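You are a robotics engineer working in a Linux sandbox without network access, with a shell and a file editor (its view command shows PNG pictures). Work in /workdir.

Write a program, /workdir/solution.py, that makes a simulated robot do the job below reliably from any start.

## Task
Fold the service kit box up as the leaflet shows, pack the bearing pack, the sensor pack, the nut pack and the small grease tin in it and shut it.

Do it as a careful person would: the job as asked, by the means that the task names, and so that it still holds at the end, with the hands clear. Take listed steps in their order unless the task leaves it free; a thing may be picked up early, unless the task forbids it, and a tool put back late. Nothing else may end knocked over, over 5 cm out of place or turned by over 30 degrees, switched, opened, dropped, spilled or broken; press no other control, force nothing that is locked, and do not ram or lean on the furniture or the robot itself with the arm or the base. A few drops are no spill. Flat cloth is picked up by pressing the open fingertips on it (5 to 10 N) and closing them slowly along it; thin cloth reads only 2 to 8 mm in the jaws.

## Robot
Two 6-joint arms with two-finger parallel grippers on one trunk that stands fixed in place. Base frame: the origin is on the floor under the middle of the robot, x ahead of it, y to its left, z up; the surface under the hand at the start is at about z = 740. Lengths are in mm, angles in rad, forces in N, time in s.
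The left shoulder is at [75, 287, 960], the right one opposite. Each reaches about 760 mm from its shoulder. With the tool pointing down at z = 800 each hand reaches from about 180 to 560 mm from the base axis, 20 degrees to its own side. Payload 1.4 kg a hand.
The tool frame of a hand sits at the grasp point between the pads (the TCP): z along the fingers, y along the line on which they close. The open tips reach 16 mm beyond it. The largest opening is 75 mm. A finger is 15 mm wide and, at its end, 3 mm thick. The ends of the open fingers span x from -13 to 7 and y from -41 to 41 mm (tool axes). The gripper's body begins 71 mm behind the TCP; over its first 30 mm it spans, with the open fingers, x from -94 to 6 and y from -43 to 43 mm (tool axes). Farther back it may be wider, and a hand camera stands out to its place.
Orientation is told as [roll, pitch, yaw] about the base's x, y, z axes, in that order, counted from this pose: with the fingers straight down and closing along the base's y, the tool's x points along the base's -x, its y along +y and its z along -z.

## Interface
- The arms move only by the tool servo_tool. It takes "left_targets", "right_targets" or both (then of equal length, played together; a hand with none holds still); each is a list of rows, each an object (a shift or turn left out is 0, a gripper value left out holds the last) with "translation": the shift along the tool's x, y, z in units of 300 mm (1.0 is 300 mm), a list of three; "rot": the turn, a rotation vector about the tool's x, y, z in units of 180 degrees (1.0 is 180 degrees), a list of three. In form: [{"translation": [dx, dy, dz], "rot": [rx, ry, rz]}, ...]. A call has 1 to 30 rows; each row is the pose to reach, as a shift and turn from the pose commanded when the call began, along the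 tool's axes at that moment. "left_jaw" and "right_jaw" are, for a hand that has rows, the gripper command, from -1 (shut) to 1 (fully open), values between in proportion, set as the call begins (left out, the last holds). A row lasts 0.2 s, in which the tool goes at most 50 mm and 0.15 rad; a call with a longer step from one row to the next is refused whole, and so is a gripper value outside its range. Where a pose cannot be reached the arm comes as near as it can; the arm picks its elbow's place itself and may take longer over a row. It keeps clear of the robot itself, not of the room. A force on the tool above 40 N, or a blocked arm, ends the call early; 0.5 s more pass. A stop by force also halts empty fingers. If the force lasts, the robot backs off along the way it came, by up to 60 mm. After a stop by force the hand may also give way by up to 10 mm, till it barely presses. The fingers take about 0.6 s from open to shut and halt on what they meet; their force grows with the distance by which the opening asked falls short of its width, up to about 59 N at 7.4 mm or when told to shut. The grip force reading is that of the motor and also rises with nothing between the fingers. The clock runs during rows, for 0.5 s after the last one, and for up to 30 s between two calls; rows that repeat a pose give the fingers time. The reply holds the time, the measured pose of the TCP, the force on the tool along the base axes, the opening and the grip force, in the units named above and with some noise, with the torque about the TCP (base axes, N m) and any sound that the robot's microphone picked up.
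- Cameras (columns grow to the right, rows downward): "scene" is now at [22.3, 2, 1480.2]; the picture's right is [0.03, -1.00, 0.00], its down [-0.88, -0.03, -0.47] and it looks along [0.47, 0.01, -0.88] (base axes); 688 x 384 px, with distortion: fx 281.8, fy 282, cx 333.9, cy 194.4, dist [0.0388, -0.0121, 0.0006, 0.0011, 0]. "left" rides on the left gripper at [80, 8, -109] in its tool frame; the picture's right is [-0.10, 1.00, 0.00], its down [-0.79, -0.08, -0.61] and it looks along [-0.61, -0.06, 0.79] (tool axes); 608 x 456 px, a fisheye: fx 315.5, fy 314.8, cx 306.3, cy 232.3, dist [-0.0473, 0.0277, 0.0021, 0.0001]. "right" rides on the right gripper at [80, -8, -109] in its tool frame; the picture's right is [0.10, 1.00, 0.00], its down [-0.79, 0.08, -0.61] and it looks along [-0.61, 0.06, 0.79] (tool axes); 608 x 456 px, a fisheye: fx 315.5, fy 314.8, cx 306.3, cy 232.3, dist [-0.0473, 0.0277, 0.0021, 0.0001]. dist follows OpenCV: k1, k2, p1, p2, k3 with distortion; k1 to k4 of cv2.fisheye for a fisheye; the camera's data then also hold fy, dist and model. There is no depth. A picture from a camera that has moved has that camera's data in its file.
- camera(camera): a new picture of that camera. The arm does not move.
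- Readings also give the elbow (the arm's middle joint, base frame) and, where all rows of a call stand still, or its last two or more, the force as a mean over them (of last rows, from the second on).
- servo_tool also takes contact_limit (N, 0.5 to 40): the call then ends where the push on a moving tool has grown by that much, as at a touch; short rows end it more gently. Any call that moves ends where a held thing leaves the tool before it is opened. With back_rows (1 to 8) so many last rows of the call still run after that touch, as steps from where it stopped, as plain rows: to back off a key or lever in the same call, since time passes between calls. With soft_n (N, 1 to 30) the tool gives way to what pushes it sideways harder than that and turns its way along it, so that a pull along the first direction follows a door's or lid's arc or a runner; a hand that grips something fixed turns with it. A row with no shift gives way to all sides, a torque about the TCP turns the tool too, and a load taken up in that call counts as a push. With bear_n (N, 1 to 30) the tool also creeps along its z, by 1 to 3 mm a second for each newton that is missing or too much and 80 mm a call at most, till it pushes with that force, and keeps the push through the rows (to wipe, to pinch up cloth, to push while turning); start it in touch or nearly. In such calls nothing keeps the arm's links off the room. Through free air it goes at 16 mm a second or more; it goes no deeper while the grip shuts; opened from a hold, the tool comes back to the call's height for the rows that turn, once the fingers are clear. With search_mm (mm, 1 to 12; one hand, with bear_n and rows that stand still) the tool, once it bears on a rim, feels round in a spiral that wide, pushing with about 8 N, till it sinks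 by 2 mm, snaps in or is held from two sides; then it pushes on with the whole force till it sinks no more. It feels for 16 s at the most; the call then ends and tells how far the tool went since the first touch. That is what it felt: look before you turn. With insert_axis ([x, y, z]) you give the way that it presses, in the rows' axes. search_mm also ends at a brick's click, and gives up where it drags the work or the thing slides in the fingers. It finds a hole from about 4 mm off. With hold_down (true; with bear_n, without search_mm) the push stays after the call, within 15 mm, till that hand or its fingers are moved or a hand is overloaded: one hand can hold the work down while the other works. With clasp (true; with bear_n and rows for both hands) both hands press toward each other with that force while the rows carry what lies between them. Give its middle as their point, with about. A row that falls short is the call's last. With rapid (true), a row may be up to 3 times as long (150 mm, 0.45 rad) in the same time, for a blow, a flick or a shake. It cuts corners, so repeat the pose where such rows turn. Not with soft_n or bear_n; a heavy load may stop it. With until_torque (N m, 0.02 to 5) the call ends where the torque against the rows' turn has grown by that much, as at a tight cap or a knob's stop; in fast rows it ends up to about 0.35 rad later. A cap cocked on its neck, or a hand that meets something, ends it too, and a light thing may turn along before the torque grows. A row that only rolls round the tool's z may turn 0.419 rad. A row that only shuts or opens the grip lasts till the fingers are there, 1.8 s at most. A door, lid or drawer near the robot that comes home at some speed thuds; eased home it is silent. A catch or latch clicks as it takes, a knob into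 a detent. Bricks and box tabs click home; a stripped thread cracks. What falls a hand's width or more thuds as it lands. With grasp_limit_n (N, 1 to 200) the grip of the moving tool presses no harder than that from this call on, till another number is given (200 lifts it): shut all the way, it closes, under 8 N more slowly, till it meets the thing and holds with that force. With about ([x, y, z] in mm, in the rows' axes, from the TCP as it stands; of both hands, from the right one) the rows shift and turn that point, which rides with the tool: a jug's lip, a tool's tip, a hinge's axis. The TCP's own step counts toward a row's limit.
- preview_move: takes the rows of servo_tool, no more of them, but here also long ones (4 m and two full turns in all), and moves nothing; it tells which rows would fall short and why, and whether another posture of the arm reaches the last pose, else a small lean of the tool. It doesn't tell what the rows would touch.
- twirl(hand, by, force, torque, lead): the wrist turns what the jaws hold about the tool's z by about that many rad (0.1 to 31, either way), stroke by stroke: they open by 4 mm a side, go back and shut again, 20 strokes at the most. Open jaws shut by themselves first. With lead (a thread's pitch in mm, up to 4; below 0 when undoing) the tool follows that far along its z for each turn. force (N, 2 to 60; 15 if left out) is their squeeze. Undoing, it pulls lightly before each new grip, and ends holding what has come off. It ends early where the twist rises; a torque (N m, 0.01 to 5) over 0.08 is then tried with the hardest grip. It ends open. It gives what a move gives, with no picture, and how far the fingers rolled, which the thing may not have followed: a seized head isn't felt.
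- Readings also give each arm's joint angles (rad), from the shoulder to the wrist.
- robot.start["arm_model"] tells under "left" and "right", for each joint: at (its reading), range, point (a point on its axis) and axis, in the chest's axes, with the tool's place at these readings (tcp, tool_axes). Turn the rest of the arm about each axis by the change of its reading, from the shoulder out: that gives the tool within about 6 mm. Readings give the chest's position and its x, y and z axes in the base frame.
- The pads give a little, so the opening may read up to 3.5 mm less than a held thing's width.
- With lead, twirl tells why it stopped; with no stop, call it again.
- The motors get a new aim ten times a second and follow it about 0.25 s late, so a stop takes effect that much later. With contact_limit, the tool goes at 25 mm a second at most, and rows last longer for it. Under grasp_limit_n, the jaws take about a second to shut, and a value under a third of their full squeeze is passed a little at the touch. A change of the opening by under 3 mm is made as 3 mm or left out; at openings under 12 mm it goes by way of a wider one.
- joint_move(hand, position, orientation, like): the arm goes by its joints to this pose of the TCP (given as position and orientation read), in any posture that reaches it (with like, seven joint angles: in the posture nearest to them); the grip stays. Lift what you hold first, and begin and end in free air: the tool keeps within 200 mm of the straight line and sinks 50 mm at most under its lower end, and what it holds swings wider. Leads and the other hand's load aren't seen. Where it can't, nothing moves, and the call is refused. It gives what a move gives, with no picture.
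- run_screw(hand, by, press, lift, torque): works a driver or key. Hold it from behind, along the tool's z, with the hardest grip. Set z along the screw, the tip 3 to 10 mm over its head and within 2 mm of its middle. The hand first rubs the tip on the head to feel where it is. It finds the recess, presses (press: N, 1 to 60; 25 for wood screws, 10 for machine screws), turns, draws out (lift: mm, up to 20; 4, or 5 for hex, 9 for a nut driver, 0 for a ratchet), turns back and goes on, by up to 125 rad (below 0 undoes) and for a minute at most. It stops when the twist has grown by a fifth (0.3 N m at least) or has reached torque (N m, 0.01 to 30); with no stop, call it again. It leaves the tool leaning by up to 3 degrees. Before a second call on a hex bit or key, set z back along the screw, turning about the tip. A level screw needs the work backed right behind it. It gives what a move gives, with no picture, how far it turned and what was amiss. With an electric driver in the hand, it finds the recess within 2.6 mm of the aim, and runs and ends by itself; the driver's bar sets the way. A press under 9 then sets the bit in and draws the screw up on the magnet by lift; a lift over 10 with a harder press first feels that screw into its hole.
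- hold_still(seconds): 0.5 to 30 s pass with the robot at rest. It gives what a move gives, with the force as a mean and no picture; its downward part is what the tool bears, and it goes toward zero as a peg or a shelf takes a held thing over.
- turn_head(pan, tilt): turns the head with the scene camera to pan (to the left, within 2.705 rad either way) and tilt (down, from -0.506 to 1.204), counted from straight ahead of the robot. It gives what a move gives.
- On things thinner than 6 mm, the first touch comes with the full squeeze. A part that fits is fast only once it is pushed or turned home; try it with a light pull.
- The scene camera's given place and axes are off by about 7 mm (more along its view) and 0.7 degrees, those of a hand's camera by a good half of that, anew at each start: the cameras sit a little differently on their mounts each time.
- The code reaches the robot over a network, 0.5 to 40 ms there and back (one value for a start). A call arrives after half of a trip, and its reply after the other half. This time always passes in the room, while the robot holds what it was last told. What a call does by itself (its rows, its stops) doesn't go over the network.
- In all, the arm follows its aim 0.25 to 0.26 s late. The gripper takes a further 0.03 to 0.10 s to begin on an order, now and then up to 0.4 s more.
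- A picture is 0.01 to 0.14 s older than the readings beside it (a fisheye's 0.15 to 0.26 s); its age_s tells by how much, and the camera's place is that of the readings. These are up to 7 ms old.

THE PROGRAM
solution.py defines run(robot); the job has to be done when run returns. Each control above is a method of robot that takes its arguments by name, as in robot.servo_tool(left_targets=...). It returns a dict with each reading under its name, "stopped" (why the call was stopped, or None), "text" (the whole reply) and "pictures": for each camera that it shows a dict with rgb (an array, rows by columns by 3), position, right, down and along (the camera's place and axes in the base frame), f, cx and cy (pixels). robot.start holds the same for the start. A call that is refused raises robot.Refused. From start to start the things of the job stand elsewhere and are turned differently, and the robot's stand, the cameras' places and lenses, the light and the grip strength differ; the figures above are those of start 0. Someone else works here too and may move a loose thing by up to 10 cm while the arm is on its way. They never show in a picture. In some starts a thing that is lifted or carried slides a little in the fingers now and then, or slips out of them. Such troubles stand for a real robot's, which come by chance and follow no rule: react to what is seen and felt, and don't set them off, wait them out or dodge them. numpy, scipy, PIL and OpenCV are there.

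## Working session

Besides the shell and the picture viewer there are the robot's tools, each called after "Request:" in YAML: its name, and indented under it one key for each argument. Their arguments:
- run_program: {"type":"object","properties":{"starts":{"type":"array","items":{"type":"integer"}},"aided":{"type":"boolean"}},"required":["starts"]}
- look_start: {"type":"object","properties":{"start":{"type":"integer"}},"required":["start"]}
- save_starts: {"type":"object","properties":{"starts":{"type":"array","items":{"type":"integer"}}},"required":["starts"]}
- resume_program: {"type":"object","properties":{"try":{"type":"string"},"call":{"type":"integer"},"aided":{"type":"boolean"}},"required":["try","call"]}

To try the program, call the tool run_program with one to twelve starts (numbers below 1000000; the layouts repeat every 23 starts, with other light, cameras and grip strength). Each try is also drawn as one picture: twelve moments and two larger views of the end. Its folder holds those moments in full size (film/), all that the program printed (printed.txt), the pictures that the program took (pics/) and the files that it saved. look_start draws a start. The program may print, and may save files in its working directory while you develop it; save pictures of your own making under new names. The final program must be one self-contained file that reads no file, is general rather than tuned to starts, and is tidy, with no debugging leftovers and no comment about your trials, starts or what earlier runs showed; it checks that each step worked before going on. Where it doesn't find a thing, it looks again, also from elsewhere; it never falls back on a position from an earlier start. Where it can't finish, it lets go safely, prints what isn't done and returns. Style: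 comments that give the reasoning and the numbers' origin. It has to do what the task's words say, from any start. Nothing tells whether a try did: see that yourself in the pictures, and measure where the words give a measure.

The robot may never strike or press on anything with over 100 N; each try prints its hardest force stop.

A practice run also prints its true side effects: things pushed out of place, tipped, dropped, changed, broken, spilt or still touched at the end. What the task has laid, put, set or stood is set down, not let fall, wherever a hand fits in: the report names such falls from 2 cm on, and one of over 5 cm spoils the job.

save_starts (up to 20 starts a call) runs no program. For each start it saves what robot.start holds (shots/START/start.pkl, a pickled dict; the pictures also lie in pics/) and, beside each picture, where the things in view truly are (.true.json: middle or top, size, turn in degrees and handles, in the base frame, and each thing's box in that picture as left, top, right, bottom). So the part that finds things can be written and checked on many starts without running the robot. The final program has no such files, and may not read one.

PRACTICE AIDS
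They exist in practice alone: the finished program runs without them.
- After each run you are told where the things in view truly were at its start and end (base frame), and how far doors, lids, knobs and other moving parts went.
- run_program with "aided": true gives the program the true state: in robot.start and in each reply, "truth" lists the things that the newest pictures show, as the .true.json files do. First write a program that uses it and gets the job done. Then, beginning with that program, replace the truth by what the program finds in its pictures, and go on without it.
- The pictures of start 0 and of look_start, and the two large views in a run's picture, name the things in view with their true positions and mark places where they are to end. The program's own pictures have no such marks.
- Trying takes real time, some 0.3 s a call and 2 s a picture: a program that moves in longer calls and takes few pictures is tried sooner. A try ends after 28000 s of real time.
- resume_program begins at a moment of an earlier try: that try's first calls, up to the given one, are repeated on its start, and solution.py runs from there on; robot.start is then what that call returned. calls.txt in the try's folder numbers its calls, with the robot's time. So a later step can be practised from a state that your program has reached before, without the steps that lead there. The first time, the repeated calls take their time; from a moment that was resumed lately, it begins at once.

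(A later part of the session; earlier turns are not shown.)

```bash
cd /workdir; cat src/c_arms.py src/d_space.py
```

```text
# ---------------------------------------------------------------- moving the arms
# The joints are springs with friction. To exert a force, the aim is set off by the joints' give under it,
# and to get where it is told, each joint is aimed beyond its goal by the play that friction leaves.

STIFFNESS = np.array([80, 80, 80, 10, 10, 10.0])               # N m / rad, from lag against force readings
PLAY = np.array([0.004, 0.009, 0.008, 0.006, 0.004, 0.006])     # rad, from lag in free air
AIM_LOW, AIM_HIGH = Q_LOW - (0, 0, 0.1, 0, 0, 0) + 0.005, Q_HIGH - 0.005
ROW_TIME = 0.2


class Key:
    """A pose of a hand, with the force that it is to exert at a point of the tool."""

    def __init__(self, pose, force=(0, 0, 0), point=(0, 0, TIP)):
        self.pose, self.force, self.point = pose, np.asarray(force, float), np.asarray(point, float)

    def pushing(self, force):
        return Key(self.pose, force, self.point)

    def shifted(self, shift):
        return Key(frame(shift) @ self.pose, (0, 0, 0), self.point)


def key_at(base, place, R, point=(0, 0, TIP), force=(0, 0, 0)):
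    """The key that has a point of the tool at a place; place, R and force are in the frame `base`."""
    return Key(base @ frame(np.asarray(place, float) - R @ point, R), turn(base, force), point)


def short_rows(paths):
    """The poses that follow the first one of each path, with more between them where needed: a row may be 50 mm and 0.15 rad long."""
    rows = {hand: [] for hand in paths}
    for legs in zip(*(zip(poses, poses[1:]) for poses in paths.values())):
        count = int((np.array([separation(a, b) for a, b in legs]) / (48, 0.145)).max()) + 1
        for hand, (a, b) in zip(paths, legs):
            rows[hand] += [blend(a, b, (i + 1) / count) for i in range(count)]
    return rows


class Arms:
    def __init__(self, robot, errors):
        self.robot, self.errors, self.reply = robot, errors, robot.start
        self.carrying, self.clicks = False, 0
        self.command, self.goal, self.play, self.trim, self.key = {}, {}, {}, {}, {}
        self.jaw = {hand: self.opening(hand) for hand in HANDS}
        for hand in HANDS:
            self.restart(hand)

    def restart(self, hand):
        """Go on from where the hand stands, as the robot does after a call that ended early."""
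        self.command[hand] = read_pose(self.reply, hand)
        self.goal[hand], self.play[hand], self.trim[hand] = self.joints(hand), np.zeros(6), np.zeros(6)
        self.key[hand] = Key(self.pose(hand))

    def joints(self, hand):
        return solve(hand, read_pose(self.reply, hand))[0]

    def pose(self, hand):
        return true_pose(hand, self.joints(hand), self.errors(hand))

    def opening(self, hand):
        return self.reply[hand + "_opening"]

    def joints_for(self, hand, pose):
        return motor_angles(hand, pose, self.errors(hand))

    def move(self, speed=80, spin=40, jaws=None, grip=None, rest=1, **paths):
        """Lead hands through lists of keys, in step, at so many mm and degrees a second."""
        paths = {hand: [self.key[hand]] + (keys if isinstance(keys, list) else [keys]) for hand, keys in paths.items()}
        rows = {hand: [] for hand in paths}
        for i in range(max(len(keys) for keys in paths.values()) - 1):
            legs = {hand: (keys[min(i, len(keys) - 1)], keys[min(i + 1, len(keys) - 1)]) for hand, keys in paths.items()}
            count = 1
            for a, b in legs.values():
                way = np.linalg.norm(apply(a.pose, b.point) - apply(b.pose, b.point))
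                angle = np.degrees(separation(a.pose, b.pose)[1])
                # Forces change by 4 N a row at most, so that nothing is struck.
                count = max(count, way / (speed * ROW_TIME), angle / (spin * ROW_TIME), np.linalg.norm(a.force - b.force) / 4)
            for hand, (a, b) in legs.items():
                for s in np.linspace(0, 1, int(np.ceil(count)) + 1)[1:]:
                    q, room = self.joints_for(hand, blend(a.pose, b.pose, s, b.point))
                    if room < 0:
                        raise Trouble(f"a pose is out of the {hand} arm's reach")
                    torques = (1 - s) * joint_torques(hand, q, a.force, a.point) + s * joint_torques(hand, q, b.force, b.point)
                    rows[hand].append((q, torques / STIFFNESS + self.trim[hand]))
        for hand, keys in paths.items():
            self.key[hand] = keys[-1]
        return self.play_rows(rows, jaws, grip, rest)

    def lag(self, hand):
        key = self.key[hand]
        return apply(key.pose, key.point) - apply(self.pose(hand), key.point)

    def settle(self, hand, tries=3):
        """Aim past the key by what the hand lags behind it, so that it gets there against friction and light loads."""
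        for _ in range(tries):
            if np.linalg.norm(self.lag(hand)) < 1:
                break
            self.trim[hand] = np.clip(self.trim[hand] + 0.8 * (self.goal[hand] - self.joints(hand)), -10 * PLAY - 0.03, 10 * PLAY + 0.03)
            self.move(**{hand: self.key[hand]})

    def move_joints(self, hand, path, jaws=None):
        """Go through free air along a line of joint angles."""
        rows = []
        for a, b in zip([self.goal[hand]] + path[:-1], path):
            count = int(max(abs(b - a).max() / 0.1, separation(forward(hand, a), forward(hand, b))[0] / 32)) + 1
            rows += [(a + (b - a) * s, np.zeros(6)) for s in np.linspace(0, 1, count + 1)[1:]]
        self.key[hand], self.trim[hand] = Key(true_pose(hand, path[-1], self.errors(hand))), np.zeros(6)
        return self.play_rows({hand: rows}, jaws, None, 2)

    def play_rows(self, rows, jaws, grip, rest):
        """Send rows of (joint angles, give); True if they ran to their end."""
        aims = {hand: [self.command[hand]] for hand in rows}
        for hand, steps in rows.items():
            for q, give in steps + steps[-1:] * rest:
                self.play[hand] = np.clip(self.play[hand] + 3 * (q - self.goal[hand]), -PLAY, PLAY)
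                self.goal[hand] = q
                aims[hand].append(forward(hand, np.clip(q + self.play[hand] + give, AIM_LOW, AIM_HIGH)))
        extras = {} if grip is None else {"grasp_limit_n": grip}
        for hand, opening in (jaws or {}).items():
            extras[hand + "_jaw"], self.jaw[hand] = min(opening / 37.5 - 1, 1.0), opening
        aims = short_rows(aims)
        while any(aims.values()):
            for hand, poses in aims.items():
                steps = [inverse(self.command[hand]) @ T for T in poses[:30]]
                extras[hand + "_targets"] = [{"translation": (T[:3, 3] / 300).tolist(), "rot": (rotvec(T[:3, :3]) / np.pi).tolist()}
                                             for T in steps]
                self.command[hand] = poses[:30][-1]
            self.take(self.robot.servo_tool(**extras))
            extras, stop = {}, self.reply["stopped"] or ""
            if "left the tool" in stop and not self.carrying:
                # Card slides in the fingers by design. The stop has let both arms go slack: take up their forces and go on.
                row = re.search(r"row (\d+)", stop)
                row = max(int(row.group(1)) - 1, 0) if row else len(steps) - 1
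                count = len(aims[hand])
                for hand in HANDS:
                    poses = aims.get(hand, [self.command[hand]] * count)[row:]
                    self.command[hand] = read_pose(self.reply, hand)
                    aims[hand] = [blend(self.command[hand], poses[0], s) for s in (0, 0.25, 0.5, 0.75)] + poses
                aims = short_rows(aims)
            elif stop or any("reach" in name for name in self.reply):
                print("STOP", stop, [self.reply[k] for k in self.reply if "reach" in k])  # DEV
                for hand in HANDS if stop else rows:
                    self.restart(hand)
                return False
            else:
                aims = {hand: poses[30:] for hand, poses in aims.items()}
        return True

    def take(self, reply):
        self.reply = reply
        self.clicks += str(reply.get("heard")).count("click")
        if reply.get("heard"): print("heard", reply["heard"])  # DEV

    def wait(self, seconds):
        self.take(self.robot.hold_still(seconds=seconds))


# ---------------------------------------------------------------- keeping clear

class Step:
    """A key of a hand, with its opening, the box as it then is, and the panels that its fingers may touch.

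    The hand gets there at `speed` (mm/s) and `spin` (degrees/s), and stays for `hold` seconds. With `grip` (N) the
    fingers shut on the way; `opening` then is the width that they are expected to stop at. Along `steer` the key's
    force is only a guess, to be corrected by where the hand gets to.
    """

    def __init__(self, key, opening, box, touching=(), speed=60, spin=35, grip=None, hold=0, steer=None, exact=False):
        self.key, self.opening, self.box, self.touching = key, opening, box, list(touching)
        self.speed, self.spin, self.grip, self.hold, self.steer, self.exact = speed, spin, grip, hold, steer, exact


def self_clearance(balls, other):
    least = trunk_gap(balls) - 30
    return least if other is None else min(least, ball_gap(balls, other) - 22)


class Space:
    def __init__(self, arms, eyes):
        self.arms, self.eyes = arms, eyes
        self.grip = dict.fromkeys(HANDS)
        self.chance = np.random.default_rng(0)

    def body(self, hand):
        return arm_balls(hand, self.arms.goal[hand], self.arms.opening(hand))

    def clearance(self, hand, q, pose, opening, box, touching=(), other=None):
        """The least gap between an arm and all else, beyond the margin that each thing needs."""
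        balls = arm_balls(hand, q, opening)
        least = self_clearance(balls, other)
        tool = hand_balls(hand, opening)
        balls[:len(tool)] = place_balls(pose, tool)
        fingers = 2 * len(FINGER)
        gaps = np.vstack([box.gaps(balls), balls[:, 2] - balls[:, 3] - TABLE, self.eyes.other_gaps(balls)])
        gaps[np.append(among(touching), ["table" in touching, False]), :len(tool) if "body" in touching else fingers] = np.inf
        return min(least, gaps[:, :fingers].min() - 2, gaps[:, fingers:].min() - 8)

    def postures(self, hand, key):
        """The motor angles for a key, those that are aimed at to get its force, and the room to the limits."""
        q, room = self.arms.joints_for(hand, key.pose)
        if room < 0 or not key.force.any():
            return q, q, room
        aim = q + joint_torques(hand, q, key.force, key.point) / STIFFNESS
        return q, aim, min(room, joint_room(aim) + 0.04, 0.5 - abs(aim - q).max())

    def ease(self, hand, steps, other=None, at_least=0):
        """How comfortably a hand can do these steps: 0 just about, 45 at best; None if worse than at_least."""
        joints, reach, clear = [], 25, 20
        for step in steps:
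            q, aim, room = self.postures(hand, step.key)
            reach = min(reach, 100 * room - 4)
            if reach < 0 or reach + clear < at_least or (joints and abs(q - joints[-1][0]).max() > 2):
                return None
            joints.append((q, aim))
        for (q, aim), step in zip(joints, steps):
            clear = min(clear, self.clearance(hand, q, step.key.pose, step.opening, step.box, step.touching, other))
            if aim is not q:
                # The robot judges its own body's safety by the aim.
                clear = min(clear, self_clearance(arm_balls(hand, aim, step.opening), other))
            if clear < 0 or reach + clear < at_least:
                return None
        return reach + clear

    def choose(self, hand, options, plan, other=None):
        """Of the options (cost, arguments of plan), the best one's steps, arguments and merit; None if none is possible."""
        best, merit = None, -np.inf
        for cost, arguments in sorted(options, key=lambda option: option[0]):
            if 45 - cost <= merit:
                break
            steps = plan(*arguments)
            ease = self.ease(hand, steps, other, merit + cost)
            if ease is not None:
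                merit = ease - cost
                best = steps, arguments, merit
        return best

    def swept(self, hand, steps):
        return np.vstack([arm_balls(hand, q, step.opening) for step in steps
                          for q in self.postures(hand, step.key)[:1 + step.key.force.any()]])

    def route(self, hand, goal, opening):
        """Joint angles that lead clear of everything to the goal: straight, or by two trees that grow together."""
        start, other, errors = self.arms.goal[hand], self.body(OTHER[hand]), self.eyes.errors(hand)

        def gap(q):
            return self.clearance(hand, q, true_pose(hand, q, errors), opening, self.eyes.box, (), other)

        ends = [(q, gap(q)) for q in (start, goal)]

        def free(a, b):
            for s in self.chance.permutation(np.linspace(0, 1, int(abs(b - a).max() / 0.04) + 2)):
                q = a + (b - a) * s
                # The margin is 15 mm, but only grows slowly from what the two ends have.
                if gap(q) < min(15, *(clear - 2 + 15 * abs(q - end).max() for end, clear in ends)):
                    return False
            return True

        trees = [[start]], [[goal]]
        for attempt in range(400):
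            first, second = trees[attempt % 2], trees[1 - attempt % 2]
            if attempt:
                lift = self.chance.uniform(0, 0.5) * np.array([0, -1, 0, 1, 0, 0])
                q = first[0][0] + (second[0][0] - first[0][0]) * self.chance.uniform(0, 0.6) + lift
                q = np.clip(q + self.chance.normal(0, 0.05 + attempt / 400, 6), Q_LOW + 0.05, Q_HIGH - 0.05)
                branch = min(first, key=lambda path: np.linalg.norm(path[-1] - q))
                if not free(branch[-1], q):
                    continue
                first.append(branch + [q])
            for branch in sorted(second, key=lambda path: np.linalg.norm(path[-1] - first[-1][-1]))[:2]:
                if free(first[-1][-1], branch[-1]):
                    path = (first[-1] + branch[::-1])[::-1 if attempt % 2 else 1]
                    short = [0]
                    while short[-1] < len(path) - 1:
                        short.append(next(i for i in range(len(path) - 1, 0, -1)
                                          if i == short[-1] + 1 or free(path[short[-1]], path[i])))
                    return [path[i] for i in short[1:]]
        raise Trouble(f"the {hand} arm finds no free way")

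    def travel(self, hand, pose, opening):
        """Take a hand through free air to a pose."""
        for _ in range(3):
            goal, room = self.arms.joints_for(hand, pose)
            if room < 0:
                raise Trouble(f"a pose is out of the {hand} arm's reach")
            path = self.route(hand, goal, max(opening, self.arms.opening(hand)))
            if self.arms.move_joints(hand, path, {hand: opening} if opening != self.arms.jaw[hand] else None):
                return
        raise Trouble(f"the {hand} arm is stopped on its way")

    def perform(self, hand, steps):
        """Do steps, as many as may be in one move; True if none was stopped."""
        keys, extra = [], 0.0
        for step, following in zip(steps, steps[1:] + [None]):
            if step.steer is not None:
                extra = self.steer(hand, step, extra)
                continue
            keys.append(step.key)
            jaw = 0 if step.grip else step.opening
            changes = jaw != self.arms.jaw[hand] or (step.grip or self.grip[hand]) != self.grip[hand]
            if not changes and not step.hold and not step.exact and following and following.steer is None and (following.speed, following.spin, following.grip) == (step.speed, step.spin, step.grip) \
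                    and (step.grip or following.opening == step.opening):
                continue
            self.grip[hand] = step.grip or self.grip[hand]
            if not self.arms.move(step.speed, step.spin, {hand: jaw} if changes else None, step.grip if changes else None,
                                  (7 if step.grip else 3) if changes else 1, **{hand: keys}):
                return False
            keys = []
            if step.exact:
                self.arms.settle(hand)
                if VERBOSE: self.eyes.note("exact", hand)  # DEV
            if step.hold:
                self.arms.wait(step.hold)
                self.eyes.note("held", hand)  # DEV
        return True

    def steer(self, hand, step, extra):
        """Push with the step's force and `extra` newtons more; return the extra that it truly needs."""
        key, guess = step.key, step.key.force @ step.steer
        for pause in [0] + [step.hold / 3] * 3 * (step.hold > 0):
            self.arms.move(step.speed, step.spin, rest=1 + int(pause / ROW_TIME), **{hand: key.pushing(key.force + extra * step.steer)})
            lag = self.arms.lag(hand) @ step.steer
            give = 1000 * (joint_torques(hand, self.arms.goal[hand], step.steer, key.point) ** 2 / STIFFNESS).sum()
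            if len(VERBOSE) > 1: self.eyes.note(f"steer {guess:.1f}{extra:+.1f} lag {lag:.1f} give {give:.1f}", hand)  # DEV
            extra = np.clip(extra + 0.7 * lag / max(give, 1), -guess, guess + 2)
        return extra

    def view(self, hand, target, wanted):
        """Bring a hand's camera to look at a point along about this direction; False if it cannot."""
        lens, now = self.eyes.belief.mount[hand][:3, 3], self.arms.pose(hand)
        gaze = unit((-0.35, 0, 0.94))          # in the tool's frame: just above the fingers in the picture

        def plan(R, distance):
            return [Step(Key(frame(target - R @ (lens + distance * gaze), R)), 75, self.eyes.box)]

        options = [(np.degrees(np.arccos(np.clip(R @ gaze @ unit(wanted), -1, 1))) / 1.5 + 4 * separation(now, frame(R=R))[1] + (distance - 290) / 12,
                    (R, distance)) for _, R in leanings(np.eye(4), UP, 0) for distance in (290, 370, 470)]
        choice = self.choose(hand, options, plan)
        if choice is not None:
            self.make_room(hand, choice[0])
            self.travel(hand, choice[0][0].key.pose, 75)
        return choice is not None

    def make_room(self, hand, steps):
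        if ball_gap(self.swept(hand, steps[::2] + steps[-1:]), self.body(OTHER[hand])) < 40:
            self.park(OTHER[hand])

    def park(self, hand):
        """Out to its own side, where it hides nothing from the head's camera and leaves the other arm room."""
        self.travel(hand, frame((300, -470 * SIGN[hand], 1000), axes(-UP, (-1, 0.6 * SIGN[hand], 0))), self.arms.jaw[hand])


def leanings(base, towards, tilt):
    """Tool orientations with their cost; free of cost is leaning the fingers by `tilt` degrees along `towards`."""
    wanted = unit(towards) * sin(tilt) - UP * cos(tilt)
    options = []
    for lean, count in ((0, 1), (15, 6), (30, 12), (45, 12)):
        for around in np.arange(count) * 360 / count:
            z = np.array([sin(lean) * cos(around), sin(lean) * sin(around), -cos(lean)])
            cost = np.degrees(np.arccos(np.clip(z @ wanted, -1, 1))) / 3
            options += [(cost, base[:3, :3] @ axes(z, (cos(roll), sin(roll), 0))) for roll in range(0, 360, 45)]
    return options
```

```bash
cd /workdir; cat src/e1_picture.py src/e2_belief.py
```

```text
# ---------------------------------------------------------------- pictures
# Colours are told apart by their hue: log(red / green) and log(blue / green), which shade leaves alone.
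# Each picture is first balanced so that the table has the colour below; the hues were measured that way.

TABLE_COLOUR = np.array([90.0, 150.0, 117.0])
HUES = {"table": (-0.51, -0.25), "card": (0.18, -0.29), "bearing pack": (-0.43, 0.48), "sensor pack": (0.01, -0.02),
        "nut pack": (0.85, -0.11), "small grease tin": (0.15, -1.0)}


def sample(image, uv):
    """The image's values at these pixel positions; 0 outside it."""
    flat = np.clip(uv, -9, 9999).astype(np.float32).reshape(-1, uv.shape[-2], 2)
    return cv2.remap(image.astype(np.float32, copy=False), flat, None, cv2.INTER_LINEAR).reshape(uv.shape[:-1] + image.shape[2:])


def hue_of(rgb):
    return np.log(rgb[..., ::2] / rgb[..., 1:2])


def table_colour(rgb):
    """The commonest green in a picture; None if there is too little of it."""
    pixels = rgb[::3, ::3].reshape(-1, 3)
    hue = hue_of(pixels)
    green = (hue[:, 0] < -0.3) & (hue[:, 1] < 0.05) & (pixels[:, 1] > 70)
    if green.sum() < 400:
        return None
    green &= np.linalg.norm(hue - np.median(hue[green], 0), axis=1) < 0.15
    return np.median(pixels[green], 0)


class Picture:
    def __init__(self, camera, data, usual_table):
        self.camera, self.data = camera, data
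        self.reported = frame(data["position"], axes(data["along"], data["right"]))
        self.pose = self.reported                  # where the camera is believed to have been
        self.matrix = np.array([[data["f"], 0, data["cx"]], [0, data["fy"], data["cy"]], [0, 0, 1]])
        self.fisheye, self.dist = data["model"] == "fisheye", np.array(data["dist"], float)
        rgb = cv2.GaussianBlur(data["rgb"].astype(np.float32), (0, 0), 0.8) + 1
        self.table = table_colour(rgb)
        if self.table is None:
            self.table = usual_table
        self.rgb = rgb * (TABLE_COLOUR / self.table).astype(np.float32)
        self.hue, self.light = hue_of(self.rgb), self.rgb.max(2)
        self.card = self.has_hue("card", 0.16) & (self.light > 55)
        # The grippers are nearly black; what lies behind them is unknown.
        dark = cv2.morphologyEx(((self.light < 80) & ~self.card).astype(np.uint8), cv2.MORPH_OPEN, np.ones((5, 5)))
        self.seen = 1 - cv2.dilate(dark, np.ones((7, 7)))

    def has_hue(self, name, within):
        return ((self.hue - np.float32(HUES[name])) ** 2).sum(2) < within ** 2

    def project(self, points, pose=None):
        x, y, z = np.moveaxis(apply(inverse(self.pose if pose is None else pose), points), -1, 0)
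        k = self.dist
        if self.fisheye:
            r = np.hypot(x, y) + 1e-9
            angle = np.arctan2(r, z)
            a2 = angle ** 2
            scale = angle * (1 + a2 * (k[0] + a2 * (k[1] + a2 * (k[2] + a2 * k[3])))) / r
            u, v = x * scale, y * scale
        else:
            x, y = x / np.maximum(z, 1), y / np.maximum(z, 1)
            r2 = np.minimum(x * x + y * y, 3)
            scale = 1 + r2 * (k[0] + r2 * (k[1] + r2 * k[4]))
            u, v = x * scale + 2 * k[2] * x * y + k[3] * (r2 + 2 * x * x), y * scale + k[2] * (r2 + 2 * y * y) + 2 * k[3] * x * y
        return np.stack([u, v], -1) * self.matrix.diagonal()[:2] + self.matrix[:2, 2]

    def rays(self, uv):
        undistort = cv2.fisheye.undistortPoints if self.fisheye else cv2.undistortPoints
        xy = undistort(uv.astype(float)[:, None], self.matrix, self.dist)[:, 0]
        rays = np.column_stack([xy, np.ones(len(xy))])
        return turn(self.pose, rays / np.linalg.norm(rays, axis=1)[:, None])

    def hide(self, balls):
        """Mark what the arms may cover as unknown. Balls close to the camera are its own dark gripper."""
        local = apply(inverse(self.pose), balls[:, :3])
        distances = np.linalg.norm(local, axis=1)
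        for (u, v), radius, distance, depth in zip(self.project(balls[:, :3]), balls[:, 3], distances, local[:, 2]):
            if depth > 0.3 * distance and radius > 20 and distance > 3 * radius:
                size = self.data["f"] * (radius + 14) / (distance if self.fisheye else depth ** 1.5 / distance ** 0.5)
                cv2.circle(self.seen, (int(u), int(v)), int(size), 0, -1)


def best_of(score, start, spans, counts, rounds=3):
    """Grid search that closes in: score takes rows of parameters. Gives the best row and its score."""
    best, spans = np.array(start, float), np.array(spans, float)
    for _ in range(rounds):
        grid = np.stack(np.meshgrid(*(np.linspace(-s, s, n) for s, n in zip(spans, counts))), -1).reshape(-1, len(spans)) + best
        scores = np.concatenate([score(grid[i:i + 2000]) for i in range(0, len(grid), 2000)])
        best, spans, counts = grid[scores.argmax()], 2 * spans / (np.array(counts) - 1), [7] * len(spans)
    return best, scores.max()


def camera_mount(picture, tool, opening):
    """Where a hand's camera sits in the tool's frame: as reported, but shifted so that the fingers' outline fits."""
    outline = np.array([(6, 15.3, -30), (6, 8.8, -15), (6, 5.3, 0), (6, 2.7, 16), (6, 0, 16), (-5.3, 0, 16), (-19.1, 0, 0), (-28.6, 0, -15)])
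    outline = np.vstack([np.linspace(a, b, 8)[1:-1] for a, b in zip(outline, outline[1:])]) + (0, opening / 2, 0)
    points, mount = np.vstack([outline, outline[::-1] * (1, -1, 1)]), inverse(tool) @ picture.reported
    along = np.gradient(picture.project(points, mount).reshape(-1, 6, 2), axis=1).reshape(-1, 2)
    outward = along[:, ::-1] * (-1, 1) / np.linalg.norm(along, axis=1)[:, None]
    light = np.minimum(picture.light, 130)

    def contrast(shifts, gap):
        uv = picture.project(points - shifts[:, None], mount)
        return (sample(light, uv + gap * outward) - sample(light, uv - gap * outward)).mean(1)

    shift = best_of(lambda shifts: contrast(shifts, 3), (0, 0, 0), (14, 10, 14), (19, 15, 19), 1)[0]
    return frame(best_of(lambda shifts: contrast(shifts, 1), shift, (3, 3, 3), (9, 9, 9))[0]) @ mount


# ---------------------------------------------------------------- what the pictures tell of the box and the arms
# One Kalman filter holds the errors of both arms and of the head's camera, the box's place and its creases'
# angles. Its measurements are the places where the box's outline shows against something that is not card.

ERRORS = {"left": slice(0, 24), "right": slice(24, 48), "scene": slice(48, 54)}
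PLACE, ANGLES = slice(54, 57), slice(57, 71)
# An arm's errors: joint offsets and sag in hundredths of a rad (per N m), then nudges of its stand and of its tool.
ARM_MEAN = np.concatenate([np.zeros(6), (0, 0.1, 0.1, 1.2, 1.2, 0), np.zeros(12)])
ARM_SPREAD = np.array([1.5, 2.5, 2.5, 5, 3, 5, 0, 0.15, 0.3, 0.6, 0.6, 0.5, 9, 6, 4, 2.5, 2.5, 2.5, 1, 1, 1, 1.5, 1.5, 1.5])
SCENE_SPREAD = np.array([7, 7, 11, 2.5, 2.5, 2.5])
FAMILIES = np.array([among(with_children(name)) for name in CREASES]).T


def rim_points():
    """Points every 7 mm along all panels' rims: the panel's number, the point and the outward direction."""
    rows = []
    for i, panel in enumerate(PANELS.values()):
        for a, b, normal in zip(panel.outline, np.roll(panel.outline, -1, 0), panel.normals):
            count = int(np.linalg.norm(b - a) / 7)
            rows += [(i, *(a + (b - a) * (k + 0.5) / count), CARD / 2, *normal, 0) for k in range(count)]
    rows = np.array(rows)
    return rows[:, 0].astype(int), rows[:, 1:4], rows[:, 4:]


RIM_PANEL, RIM_POINT, RIM_OUTWARD = rim_points()


def dots(a, b):
    return (a * b).sum(-1, keepdims=True)


def units(vectors):
    return vectors / (np.linalg.norm(vectors, axis=-1, keepdims=True) + 1e-12)


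def outline(box, picture):
    """The points of the box's outline in a picture: their panels, places, and outward directions across the view."""
    frames = np.array([box.frames[name] for name in PANELS])[RIM_PANEL]
    points, outward = (np.einsum("nij,nj->ni", frames[:, :3, :3], v) for v in (RIM_POINT, RIM_OUTWARD))
    points, face, eye = points + frames[:, :3, 3], frames[:, :3, 2], picture.pose[:3, 3]
    view = points - eye
    # Where the rim itself shows, the outline is its far edge.
    points = points + face * CARD / 2 * np.sign(dots(view, face)) * -np.sign(dots(view, outward))
    across_view = units(np.cross(np.cross(face, outward), view))
    facing = dots(across_view, outward)
    across_view *= np.sign(facing)
    beyond = points + across_view * (3 + 3 * np.linalg.norm(view, axis=1)[:, None] / picture.data["f"])
    free = np.isinf(box.hits(eye, units(beyond - eye))).all(0) & (abs(facing[:, 0]) > 0.08)
    return RIM_PANEL[free], points[free], across_view[free]


def find_edges(picture, uv, normals, spread):
    """Along each normal, how far it is to the likeliest change from card to something else; NaN where none shows."""
    reach = np.clip(3 * spread + 2.5, 0, 60)
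    s = np.arange(-np.ceil(reach.max()) - 3, np.ceil(reach.max()) + 3.1, 0.5)
    lines = uv[:, None] + s[:, None] * normals[:, None]
    warmth = sample(picture.rgb @ np.float32([1, -0.5, -0.5]), lines)
    card, seen = sample(picture.card, lines), sample(picture.seen, lines)
    fall = warmth[:, 4:-8] - warmth[:, 8:-4]
    peak = (fall >= np.roll(fall, 1, 1)) & (fall > np.roll(fall, -1, 1)) & (fall > 10)
    peak &= (card[:, :-12] > 0.5) & (card[:, 12:] < 0.5) & (seen[:, 6:-6] > 0.9) & (abs(s[6:-6]) < reach[:, None])
    peak[:, [0, -1]] = False
    best = np.where(peak, np.log(np.clip(fall, 1, 30)) - (s[6:-6] / reach[:, None]) ** 2, -9).argmax(1).clip(1, fall.shape[1] - 2)
    before, at, after = (fall[np.arange(len(uv)), best + k] for k in (-1, 0, 1))
    return np.where(peak.any(1), s[6:-6][best] + 0.25 * (after - before) / (2 * at - before - after + 1e-9), np.nan)


class Belief:
    def __init__(self):
        self.mean = np.concatenate([ARM_MEAN, ARM_MEAN, np.zeros(23)])
        self.cover = np.diag(np.concatenate([ARM_SPREAD, ARM_SPREAD, SCENE_SPREAD, np.zeros(3), np.full(14, 0.7)]) ** 2)
        self.mount = {}

    def box(self):
        x, y, yaw = self.mean[PLACE]
        return Shape(on_table(x, y, yaw / 200), dict(zip(CREASES, self.mean[ANGLES])))

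    def spreads(self):
        return dict(zip(CREASES, np.sqrt(self.cover.diagonal()[ANGLES])))

    def copy(self):
        twin = Belief()
        twin.mean, twin.cover, twin.mount = self.mean.copy(), self.cover.copy(), self.mount
        return twin

    def assume(self, slots, values, spread):
        """Forget what was known of these entries."""
        self.mean[slots], self.cover[slots], self.cover[:, slots] = values, 0, 0
        self.loosen(slots, spread)

    def loosen(self, slots, spread):
        slots = np.arange(len(self.mean))[slots]
        self.cover[slots, slots] += np.square(spread)

    def camera(self, picture, mean):
        errors = mean[ERRORS[picture.camera]]
        if picture.camera == "scene":
            return picture.reported @ nudge(errors)
        return true_pose(picture.camera, picture.joints, errors) @ self.mount[picture.camera]

    def motions(self, picture, box):
        """How a unit of each entry moves the box against the camera: rows of (shift at the origin, turn)."""
        rows = np.zeros((len(self.mean), 6))
        for i in np.r_[ERRORS[picture.camera]]:
            change = picture.pose @ inverse(self.camera(picture, self.mean + 0.01 * (np.arange(len(self.mean)) == i)))
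            rows[i] = np.append(change[:3, 3], rotvec(change[:3, :3])) / 0.01
        pivots = [(box.base[:3, 3], UP / 200)] + [(C[:3, 3], -np.radians(C[:3, 1])) for C in map(box.crease, CREASES)]
        rows[PLACE.start:ANGLES.stop] = [*np.eye(6)[:2], *(np.append(np.cross(point, axis), axis) for point, axis in pivots)]
        return rows

    def align(self, picture, unsure=()):
        """Fit the outline to a picture, leaving out some panels. Gives each point's panel and whether it was found."""
        prior, cover, floor = self.mean.copy(), self.cover, 0
        picture.pose = self.camera(picture, prior)
        motions = self.motions(picture, self.box())
        for _ in range(6):
            panels, points, outward = outline(self.box(), picture)
            uv = picture.project(points)
            used = (sample(picture.seen, uv) > 0.9) & ~among(unsure)[panels] if len(uv) else []
            if np.sum(used) < 8:
                self.mean = prior
                return panels[:0], np.zeros(0, bool)
            panels, points, outward, uv = panels[used], points[used], outward[used], uv[used]
            slopes = np.stack([picture.project(points + 0.1 * step) - uv for step in np.eye(3)], 2) / 0.1
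            along = np.einsum("nij,nj->ni", slopes, np.cross(outward, points - picture.pose[:3, 3]))
            normals = units(along[:, ::-1] * (1, -1))
            pull = np.einsum("ni,nij->nj", normals, slopes)
            normals, pull = (v * np.sign(dots(pull, outward)) for v in (normals, pull))
            J = np.column_stack([pull, np.cross(points, pull)]) @ motions.T
            J[:, ANGLES] *= FAMILIES[panels]
            spread = np.maximum(np.sqrt(((J @ cover) * J).sum(1)), floor)
            offsets = find_edges(picture, uv, normals, spread)
            found = np.isfinite(offsets)
            # An edge is good to half a pixel and the blank's measures to half a mm; five neighbours share their errors.
            noise = np.hypot(0.5, 0.5 * np.linalg.norm(pull[found], axis=1))
            J, wanted = J[found], offsets[found] + J[found] @ (self.mean - prior)
            for softness in (0.6, 0.3, 0.15, 0.08):
                misses = wanted - J @ (self.mean - prior)
                weights = 1 / (5 * noise ** 2) / (1 + (misses / (1.5 * noise + softness * spread[found])) ** 2) ** 2
                cover = np.linalg.solve(np.eye(len(prior)) + self.cover @ (J.T * weights) @ J, self.cover)
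                self.mean = prior + cover @ J.T @ (weights * wanted)
            picture.pose, floor = self.camera(picture, self.mean), np.median(spread) / 2.5
        self.cover = (cover + cover.T) / 2
        misses = abs(wanted - J @ (self.mean - prior))
        found[found] = misses < 1 + 2 * noise
        self.misses = misses  # DEV
        return panels, found


def locate(box, pictures, spans, counts):
    """The shift and turn (as in PLACE) that lay the box over most card in these pictures."""
    points = np.vstack([apply(box.frames[name], RIM_POINT[RIM_PANEL == i][::4] - 4 * RIM_OUTWARD[RIM_PANEL == i][::4])
                        for i, name in enumerate(PANELS)]) - box.base[:3, 3]
    maps = [cv2.GaussianBlur((2.0 * picture.card - 1) * picture.seen, (0, 0), 1.5).astype(np.float32) for picture in pictures]

    def score(rows):
        placed = np.einsum("rij,nj->rni", [rz(yaw / 200) for yaw in rows[:, 2]], points) + (rows * (1, 1, 0))[:, None] + box.base[:3, 3]
        return sum(sample(image, picture.project(placed)).mean(1) for image, picture in zip(maps, pictures)) / len(pictures)

    return best_of(score, (0, 0, 0), spans, counts)


def misfit(box, name, angles, picture):
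    """For each of these angles of a crease, the area (cm2) of the picture that the box's panels leave unexplained."""
    family, eye = with_children(name), picture.pose[:3, 3]
    shapes = [box.but({name: angle}) for angle in angles]
    corners = picture.project(np.vstack([shape.corners(other) for shape in shapes[::3] + shapes[-1:] for other in family]))
    low, high = (np.clip(v, 0, np.array(picture.card.shape[::-1]) - 1).astype(int) for v in (corners.min(0) - 8, corners.max(0) + 8))
    step = int(np.sqrt(np.prod(high - low) / 4000)) + 1
    v, u = (a.ravel() for a in np.mgrid[low[1]:high[1]:step, low[0]:high[0]:step])
    v, u = (a[picture.seen[v, u] > 0] for a in (v, u))
    if len(u) < 30:
        return np.zeros(len(angles))
    rays, card, shade = picture.rays(np.column_stack([u, v])), picture.card[v, u], np.log(picture.light[v, u])
    rest = box.hits(eye, rays, [other for other in PANELS if other not in family])
    rest_label, rest = np.where(np.isinf(rest).all(0), -1, rest.argmin(0)), rest.min(0)
    costs = []
    for shape in shapes:
        own = shape.hits(eye, rays, family)
        labels = np.where(own.min(0) < rest, len(PANELS) + own.argmin(0), rest_label)
        cost = np.sum((labels >= 0) != card)
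        # Each flat panel has a shade of its own, which tells card from card.
        for label in np.unique(labels[card & (labels >= 0)]):
            shades = shade[card & (labels == label)]
            cost += 0.7 * np.minimum(abs(shades - np.median(shades)) / 0.2, 1).sum()
        costs.append(cost)
    return np.array(costs) * (step * np.linalg.norm(box.crease(name)[:3, 3] - eye) / picture.data["f"] / 10) ** 2
```

```bash
cd /workdir; cat src/e3_things.py src/e4_eyes.py dev/probe.py dev/exp.py
```

```text
# ---------------------------------------------------------------- the other things

# Width and length, measured in pictures; then the colour channel that stands out, and how far the hue may be off.
ITEMS = {"bearing pack": (40, 66, 2, 0.3), "sensor pack": (36, 70, 2, 0.17), "nut pack": (40, 56, 0, 0.4),
         "small grease tin": (43, 43, 0, 0.45)}
ITEM_HEIGHT = 18.0
LEAFLET_HEIGHT = 290.0

# A map of all that the arms can reach, in cells of 4 mm.
CELL, MAP_CORNER = 4.0, np.array([100.0, -700.0])
MAP = np.stack(np.mgrid[:225, :400], -1) * CELL + MAP_CORNER


def from_above(picture, image, height=0.0):
    return sample(image, picture.project(np.dstack([MAP, np.full(MAP.shape[:2], TABLE + height)])))


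def on_map(image, points):
    cells = ((np.asarray(points)[..., :2] - MAP_CORNER) / CELL).clip(0, np.array(MAP.shape[:2]) - 1.01)
    return sample(image, cells[..., ::-1])


def footprint(box):
    cells = np.zeros(MAP.shape[:2], np.uint8)
    for name in PANELS:
        cv2.fillConvexPoly(cells, np.round((box.corners(name)[:, :2] - MAP_CORNER)[:, ::-1] / CELL).astype(np.int32), 1)
    return cells


def distance_to(cells):
    return cv2.distanceTransform(1 - cells.astype(np.uint8), cv2.DIST_L2, 5).clip(0, 250) * CELL


def patches(cells):
    """The connected parts of a mask, the largest first."""
    count, labels = cv2.connectedComponents(cells.astype(np.uint8))
    return [labels == i for i in np.argsort(-np.bincount(labels.ravel())) if i][:20]


class Item:
    def __init__(self, name):
        self.name, self.pose, self.packed = name, None, False
        self.width, self.length, self.channel, self.tolerance = ITEMS[name]
        self.round = self.width == self.length

    def rim(self, grown):
        """Points round the top's outline, grown by so many mm."""
        half = np.array([self.width, self.length]) / 2
        if self.round:
            xy = np.array([(cos(a), sin(a)) for a in range(0, 360, 15)]) * (half + grown)
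        else:
            xy = np.array([p for s in (1, -1) for t in np.linspace(-0.8, 0.8, 6)
                           for p in ((s * (half[0] + grown), t * half[1]), (t * half[0], s * (half[1] + grown)))])
        return np.column_stack([xy, np.full(len(xy), ITEM_HEIGHT)])

    def gaps(self, balls):
        p = apply(inverse(self.pose), balls[:, :3])
        beside = (np.linalg.norm(p[:, :2], axis=1) - self.width / 2 if self.round else
                  np.linalg.norm(np.maximum(abs(p[:, :2]) - (self.width / 2, self.length / 2), 0), axis=1))
        return np.hypot(np.maximum(beside, 0), np.maximum(p[:, 2] - ITEM_HEIGHT, 0)) - balls[:, 3]

    def find(self, picture, allowed, height=0.0):
        """Where this item lies in a picture, in the allowed cells of the map and at this height; None if it is not seen well."""
        own = (picture.has_hue(self.name, self.tolerance) & (picture.light > (170 if "sensor" in self.name else 110) - 10 * height)).astype(np.float32)
        above = from_above(picture, own, height + ITEM_HEIGHT)
        blobs = (cv2.GaussianBlur(above, (0, 0), 3) - cv2.GaussianBlur(above, (0, 0), 9)) * allowed
        inside = self.rim(-6)
        # The label covers the middle of a pack.
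        inside = inside if self.round else inside[abs(inside[:, 1]) > 16]
        channel = picture.rgb[..., self.channel].copy()

        def mean_at(image, points, rows):
            placed = np.einsum("rij,nj->rni", [rz(yaw) for yaw in rows[:, 2]], points) + (rows * (1, 1, 0) + (0, 0, TABLE + height))[:, None]
            return sample(image, picture.project(placed)).mean(1)

        def cover(rows):
            return mean_at(own, inside, rows) - mean_at(own, self.rim(6), rows) / 2 - mean_at(own, self.rim(20), rows)

        def contrast(rows):
            return cover(rows) + (mean_at(channel, self.rim(-2), rows) - mean_at(channel, self.rim(2), rows)) / 50

        found = []
        for _ in range(4):
            peak = MAP[np.unravel_index(blobs.argmax(), blobs.shape)]
            if blobs.max() > 0.1:
                found.append(best_of(cover, (*peak, 0), (24, 24, 1.44), (9, 9, 12), 2))
            blobs[np.linalg.norm(MAP - peak, axis=2) < 40] = 0
        place, score = max(found, key=lambda entry: entry[1], default=(None, 0))
        if score < 0.55:
            return None
        place = best_of(contrast, place, (8, 8, 0.3), (9, 9, 9))[0]
        if mean_at(picture.seen, self.rim(0), place[None])[0] < 0.7:
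            return None
        return raised(on_table(*place), height)


# ---------------------------------------------------------------- looking

class Eyes:
    """What is known of the scene, kept up to date from pictures."""

    def __init__(self, robot):
        self.robot, self.belief = robot, Belief()
        self.arms = Arms(robot, self.errors)
        self.items = {name: Item(name) for name in ITEMS}
        self.to_leaflet = self.from_edge = np.full(MAP.shape[:2], 1000.0)
        self.doubts, self.lost, self.pictures = {}, False, []
        self.table_colours, self.joints = {}, {}
        for camera, data in robot.start["pictures"].items():
            picture = Picture(camera, data, TABLE_COLOUR)
            self.table_colours[camera] = picture.table
            if camera in HANDS:
                self.belief.mount[camera] = camera_mount(picture, read_pose(robot.start, camera), self.arms.opening(camera))
                self.joints[camera] = self.arms.joints(camera)
        self.box = self.belief.box()

    def errors(self, hand):
        return self.belief.mean[ERRORS[hand]]

    def other_gaps(self, balls, but=None):
        gaps = np.hypot(on_map(self.to_leaflet, balls), np.maximum(balls[:, 2] - TABLE - LEAFLET_HEIGHT, 0)) - balls[:, 3] - 8
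        low = balls[:, 2] - balls[:, 3] < TABLE + ITEM_HEIGHT + 25
        for item in self.items.values() if low.any() else ():
            if item.pose is not None and item.name != but:
                gaps[low] = np.minimum(gaps[low], item.gaps(balls[low]))
        return gaps

    def picture(self, camera):
        picture = Picture(camera, self.robot.camera(camera=camera)["pictures"][camera], self.table_colours[camera])
        self.table_colours[camera] = picture.table
        slots = ERRORS[camera]
        if camera in HANDS:
            # What the arm's model misses changes with the posture: the tool's nudge may wander as the arm moves.
            picture.joints = self.arms.joints(camera)
            self.belief.loosen(slice(slots.stop - 6, slots.stop), 0.3 + min(np.linalg.norm(picture.joints - self.joints[camera]), 1) * 0.7)
            self.joints[camera] = picture.joints
        else:
            self.belief.loosen(slots, 0.1)
        picture.pose = self.belief.camera(picture, self.belief.mean)
        for hand in HANDS:
            picture.hide(arm_balls(hand, self.arms.joints(hand), self.arms.opening(hand), self.arms.pose(hand)))
        return picture

    def survey(self):
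        """Find the flat blank, the table and the leaflet from above; False if the blank is not seen."""
        picture = self.picture("scene")
        blank = patches(from_above(picture, picture.card, CARD) > 0.5)
        if not blank:
            return False
        # The blank's area has its middle 51 mm from the floor's.
        middle = MAP[blank[0]].mean(0)
        tries, fits = [], []
        for yaw in np.radians(np.arange(0, 360, 30)):
            place = np.append(middle - rz(yaw)[:2, 1] * 51, 200 * yaw)
            shift, score = locate(self.box.but(base=on_table(*place[:2], yaw)), [picture], (30, 30, 52), (7, 7, 7))
            tries.append((score, place + shift))
        # Turned end for end the blank covers nearly the same area: its outline decides.
        for _, place in sorted(tries, key=lambda entry: -entry[0])[:4]:
            belief = self.belief.copy()
            belief.assume(PLACE, place, (8, 8, 8))
            found = belief.align(picture)[1]
            fits.append((found.mean() if len(found) > 60 else 0, belief))
        share, belief = max(fits, key=lambda entry: entry[0])
        if share < 0.85:
            return False
        self.belief, picture.pose = belief, belief.camera(picture, belief.mean)
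        self.box = self.belief.box()
        green = from_above(picture, picture.has_hue("table", 0.25) & (picture.light > 70)) > 0.5
        top = np.zeros(MAP.shape[:2], np.uint8)
        parts = [part for part in patches(green) if part.sum() > 500]
        if not parts:
            return False
        cv2.fillConvexPoly(top, cv2.convexHull(np.argwhere(np.any(parts, 0))[:, ::-1].astype(np.int32)), 1)
        self.from_edge = distance_to(1 - top) - distance_to(top)
        # Whatever else is large on the table is taken to stand upright on all the table that it hides.
        other = (top > 0) & ~green & (distance_to(footprint(self.box)) > 12) & (from_above(picture, picture.seen) > 0.5)
        other = cv2.morphologyEx(other.astype(np.uint8), cv2.MORPH_OPEN, cv2.getStructuringElement(cv2.MORPH_ELLIPSE, (21, 21)))
        self.to_leaflet = distance_to(other) - 10
        self.find_items(picture)
        return True

    def find_items(self, picture, names=ITEMS):
        """Note where the picture shows these loose items; gives the names of those seen."""
        seen = []
        for name in names:
            pose = self.items[name].find(picture, (self.from_edge > -10) & (self.to_leaflet > 0))
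            if pose is not None:
                self.items[name].pose = pose
                seen.append(name)
        return seen

    def expect(self, angles=(), base=None, spread=25):
        """The box has been touched: it may have shifted, and these creases are now at about these angles."""
        self.pictures = []
        self.belief.loosen(ANGLES, 2)
        if base is not None:
            self.belief.assume(PLACE, (*base[:2, 3], 200 * np.arctan2(base[1, 0], base[0, 0])), 7)
        self.belief.loosen(PLACE, (3, 3, 5))
        for name, angle in dict(angles).items():
            self.belief.assume([ANGLES.start + CREASES.index(name)], angle, 4)
            self.doubts[name] = angle, spread
        self.box = self.belief.box()

    def agrees(self, picture, belief):
        """Adopt the belief, fitted to the picture, if the outline is mostly there; None if too little of it is in view."""
        belief = belief.copy()
        panels, found = belief.align(picture, [name for doubt in self.doubts for name in with_children(doubt)])
        self.last = panels, found  # DEV
        if len(found) >= 15 and found.mean() > 0.7:
            self.belief, self.box = belief, belief.box()
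            return True
        picture.pose = self.belief.camera(picture, self.belief.mean)
        return None if len(found) < 15 else False

    def glance(self, camera):
        """Take a picture as the camera stands, and learn from it."""
        picture = self.picture(camera)
        self.belief.loosen(PLACE, 0.5)
        before = self.belief.copy()
        verdict = self.agrees(picture, before)
        if verdict is False:
            moved = before.copy()
            moved.assume(PLACE, moved.mean[PLACE] + locate(self.box, [picture], (112, 112, 120), (17, 17, 9))[0], (5, 5, 8))
            if self.agrees(picture, moved):
                verdict, before, self.pictures = True, moved, []
        self.lost = self.lost if verdict is None else not verdict
        if verdict is not False and self.doubts:
            self.pictures.append(picture)
            for name in [name for name in CREASES if name in self.doubts]:
                self.read_angle(name, before)
            if verdict:
                self.agrees(picture, before)
        return picture

    def read_angle(self, name, also):
        guess, spread = self.doubts[name]
        angles = np.arange(max(guess - 4 * spread, -4), min(guess + 4 * spread, 176), 3.0)
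        cost = sum(misfit(self.box, name, angles, picture) for picture in self.pictures) / 0.4 + np.log1p(((angles - guess) / spread) ** 2)
        odds = np.exp(cost.min() - cost)
        best = angles[cost.argmin()]
        near = abs(angles - best) < 7
        for belief in (self.belief, also):
            belief.assume([ANGLES.start + CREASES.index(name)], odds[near] @ angles[near] / odds[near].sum(), 3)
        self.box = self.belief.box()
        self.curve = angles, cost  # DEV
        if odds[near].sum() > 0.97 * odds.sum():
            del self.doubts[name]


import pickle, time
np.set_printoptions(precision=1, suppress=True, linewidth=190)
NAMES = {"left side": "side-", "right side": "side+", "left front ear": "front ear-", "right front ear": "front ear+", "left back ear": "back ear-",
         "right back ear": "back ear+", "front wall": "front", "wall top": "top", "inner wall": "inner", "back wall": "back", "lid": "lid", "lid flap": "flap",
         "left lid wing": "wing-", "right lid wing": "wing+"}
SHORT = {n: "".join(w[0] for w in n.rstrip("+-").split()) + n[len(n.rstrip("+-")):] for n in CREASES}
SHORT["flap"] = "fl"; VERBOSE = []; TRUTH = {}; FRESH = {}


class Spy:
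    """Passes calls on, keeps the truth of aided runs and logs pictures."""
    def __init__(self, robot):
        self.robot, self.start, self.Refused, self.n, self.last = robot, robot.start, robot.Refused, 0, robot.start
        self.keep(robot.start)
        pickle.dump(dict(robot.start), open("start.pkl", "wb"))
    def keep(self, r):
        for t in r.get("truth", []): TRUTH[NAMES.get(t["name"].replace("service kit box ", ""), t["name"])] = t
        FRESH.clear(); FRESH.update({NAMES.get(t["name"].replace("service kit box ", ""), t["name"]): t for t in r.get("truth", [])})
        if "left_position" in r: self.last = r
    def __getattr__(self, name):
        def call(**k):
            r = getattr(self.robot, name)(**k); self.n += 1; self.keep(r); return r
        return call


def true_box():
    t = TRUTH.get("service kit box")
    return t and np.array([*t["centre"][:2], t["yaw"]])


_picture = Eyes.picture
def picture(self, camera):
    before = pickle.dumps((self.belief.mean, self.belief.cover, self.belief.mount, self.doubts, self.joints, len(self.pictures)))
    p = _picture(self, camera); self.count = getattr(self, "count", 0) + 1
    data = dict(p.data, rgb=cv2.imencode(".png", p.data["rgb"])[1])
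    with open("log.pkl", "ab") as f: pickle.dump((camera, data, {k: v for k, v in self.arms.reply.items() if k != "pictures"}, dict(TRUTH), set(FRESH), before), f)
    return p
Eyes.picture = picture
_glance = Eyes.glance
def glance(self, camera):
    doubts = list(self.doubts); T0 = inverse(self.box.base) @ self.arms.pose(camera) if camera in HANDS else None
    p = _glance(self, camera); f = self.last[1]; m = self.belief.mean[PLACE]; t = true_box()
    o = f"  #{self.count} {camera[0]} {self.arms.reply['time_s']:.0f}s {f.sum()}/{len(f)}{' LOST' * self.lost}"
    if T0 is not None: o += f" d{(inverse(self.box.base) @ self.arms.pose(camera) - T0)[:3, 3]}"
    if t is not None: o += f" e[{m[0] - t[0]:.0f} {m[1] - t[1]:.0f} {(np.degrees(m[2] / 200) - t[2] + 180) % 360 - 180:.0f}]"
    o += "".join(f" {SHORT[n]}={self.box.angles[n]:.0f}{'?' * (n in self.doubts)}" + (f"({FRESH[n]['now']:.0f})" if n in FRESH else "") for n in CREASES
                 if n in doubts or n in self.doubts or (n in FRESH and abs(FRESH[n]["now"] - self.box.angles[n]) > 6))
    print(o); return p
Eyes.glance = glance
def note(self, tag, hand=None):
    o = f"{tag} {self.arms.reply['time_s']:.0f}s call {self.robot.n} " + " ".join(f"{SHORT[n]}={FRESH[n]['now']:.0f}" for n in CREASES if n in FRESH and abs(FRESH[n]["now"] - self.box.angles[n]) > 4)
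    if hand:
        B = inverse(self.box.base);k = self.arms.key[hand];r = self.arms.reply
        o += f" | {hand[0]} {apply(B @ self.arms.pose(hand), k.point)} want {apply(B @ k.pose, k.point)} F {turn(B, r[hand + '_contact_force'])} w {r[hand + '_opening']} {r[hand + '_gripper_force']}"
    print(o)
Eyes.note = note
def run(robot):
    robot = Spy(robot)
    eyes = Eyes(robot); arms = eyes.arms; space = Space(arms, eyes)
    arms.take(robot.turn_head(pan=0.12, tilt=1.1))
    for hand in HANDS: space.park(hand)
    print("survey", eyes.survey(), eyes.belief.mean[PLACE], true_box())
    for hand in HANDS:
        for wanted in ((0.4, 0, -1), (-0.3, 0.5 * SIGN[hand], -1)):
            if space.view(hand, apply(eyes.box.base, (0, 0, 0)), wanted): eyes.glance(hand)
        space.park(hand)
    p = eyes.glance("scene"); eyes.find_items(p)
    print([(n[:3], i.pose is not None and round(np.linalg.norm(i.pose[:2, 3] - TRUTH[n]["centre"][:2]))) for n, i in eyes.items.items()])
```

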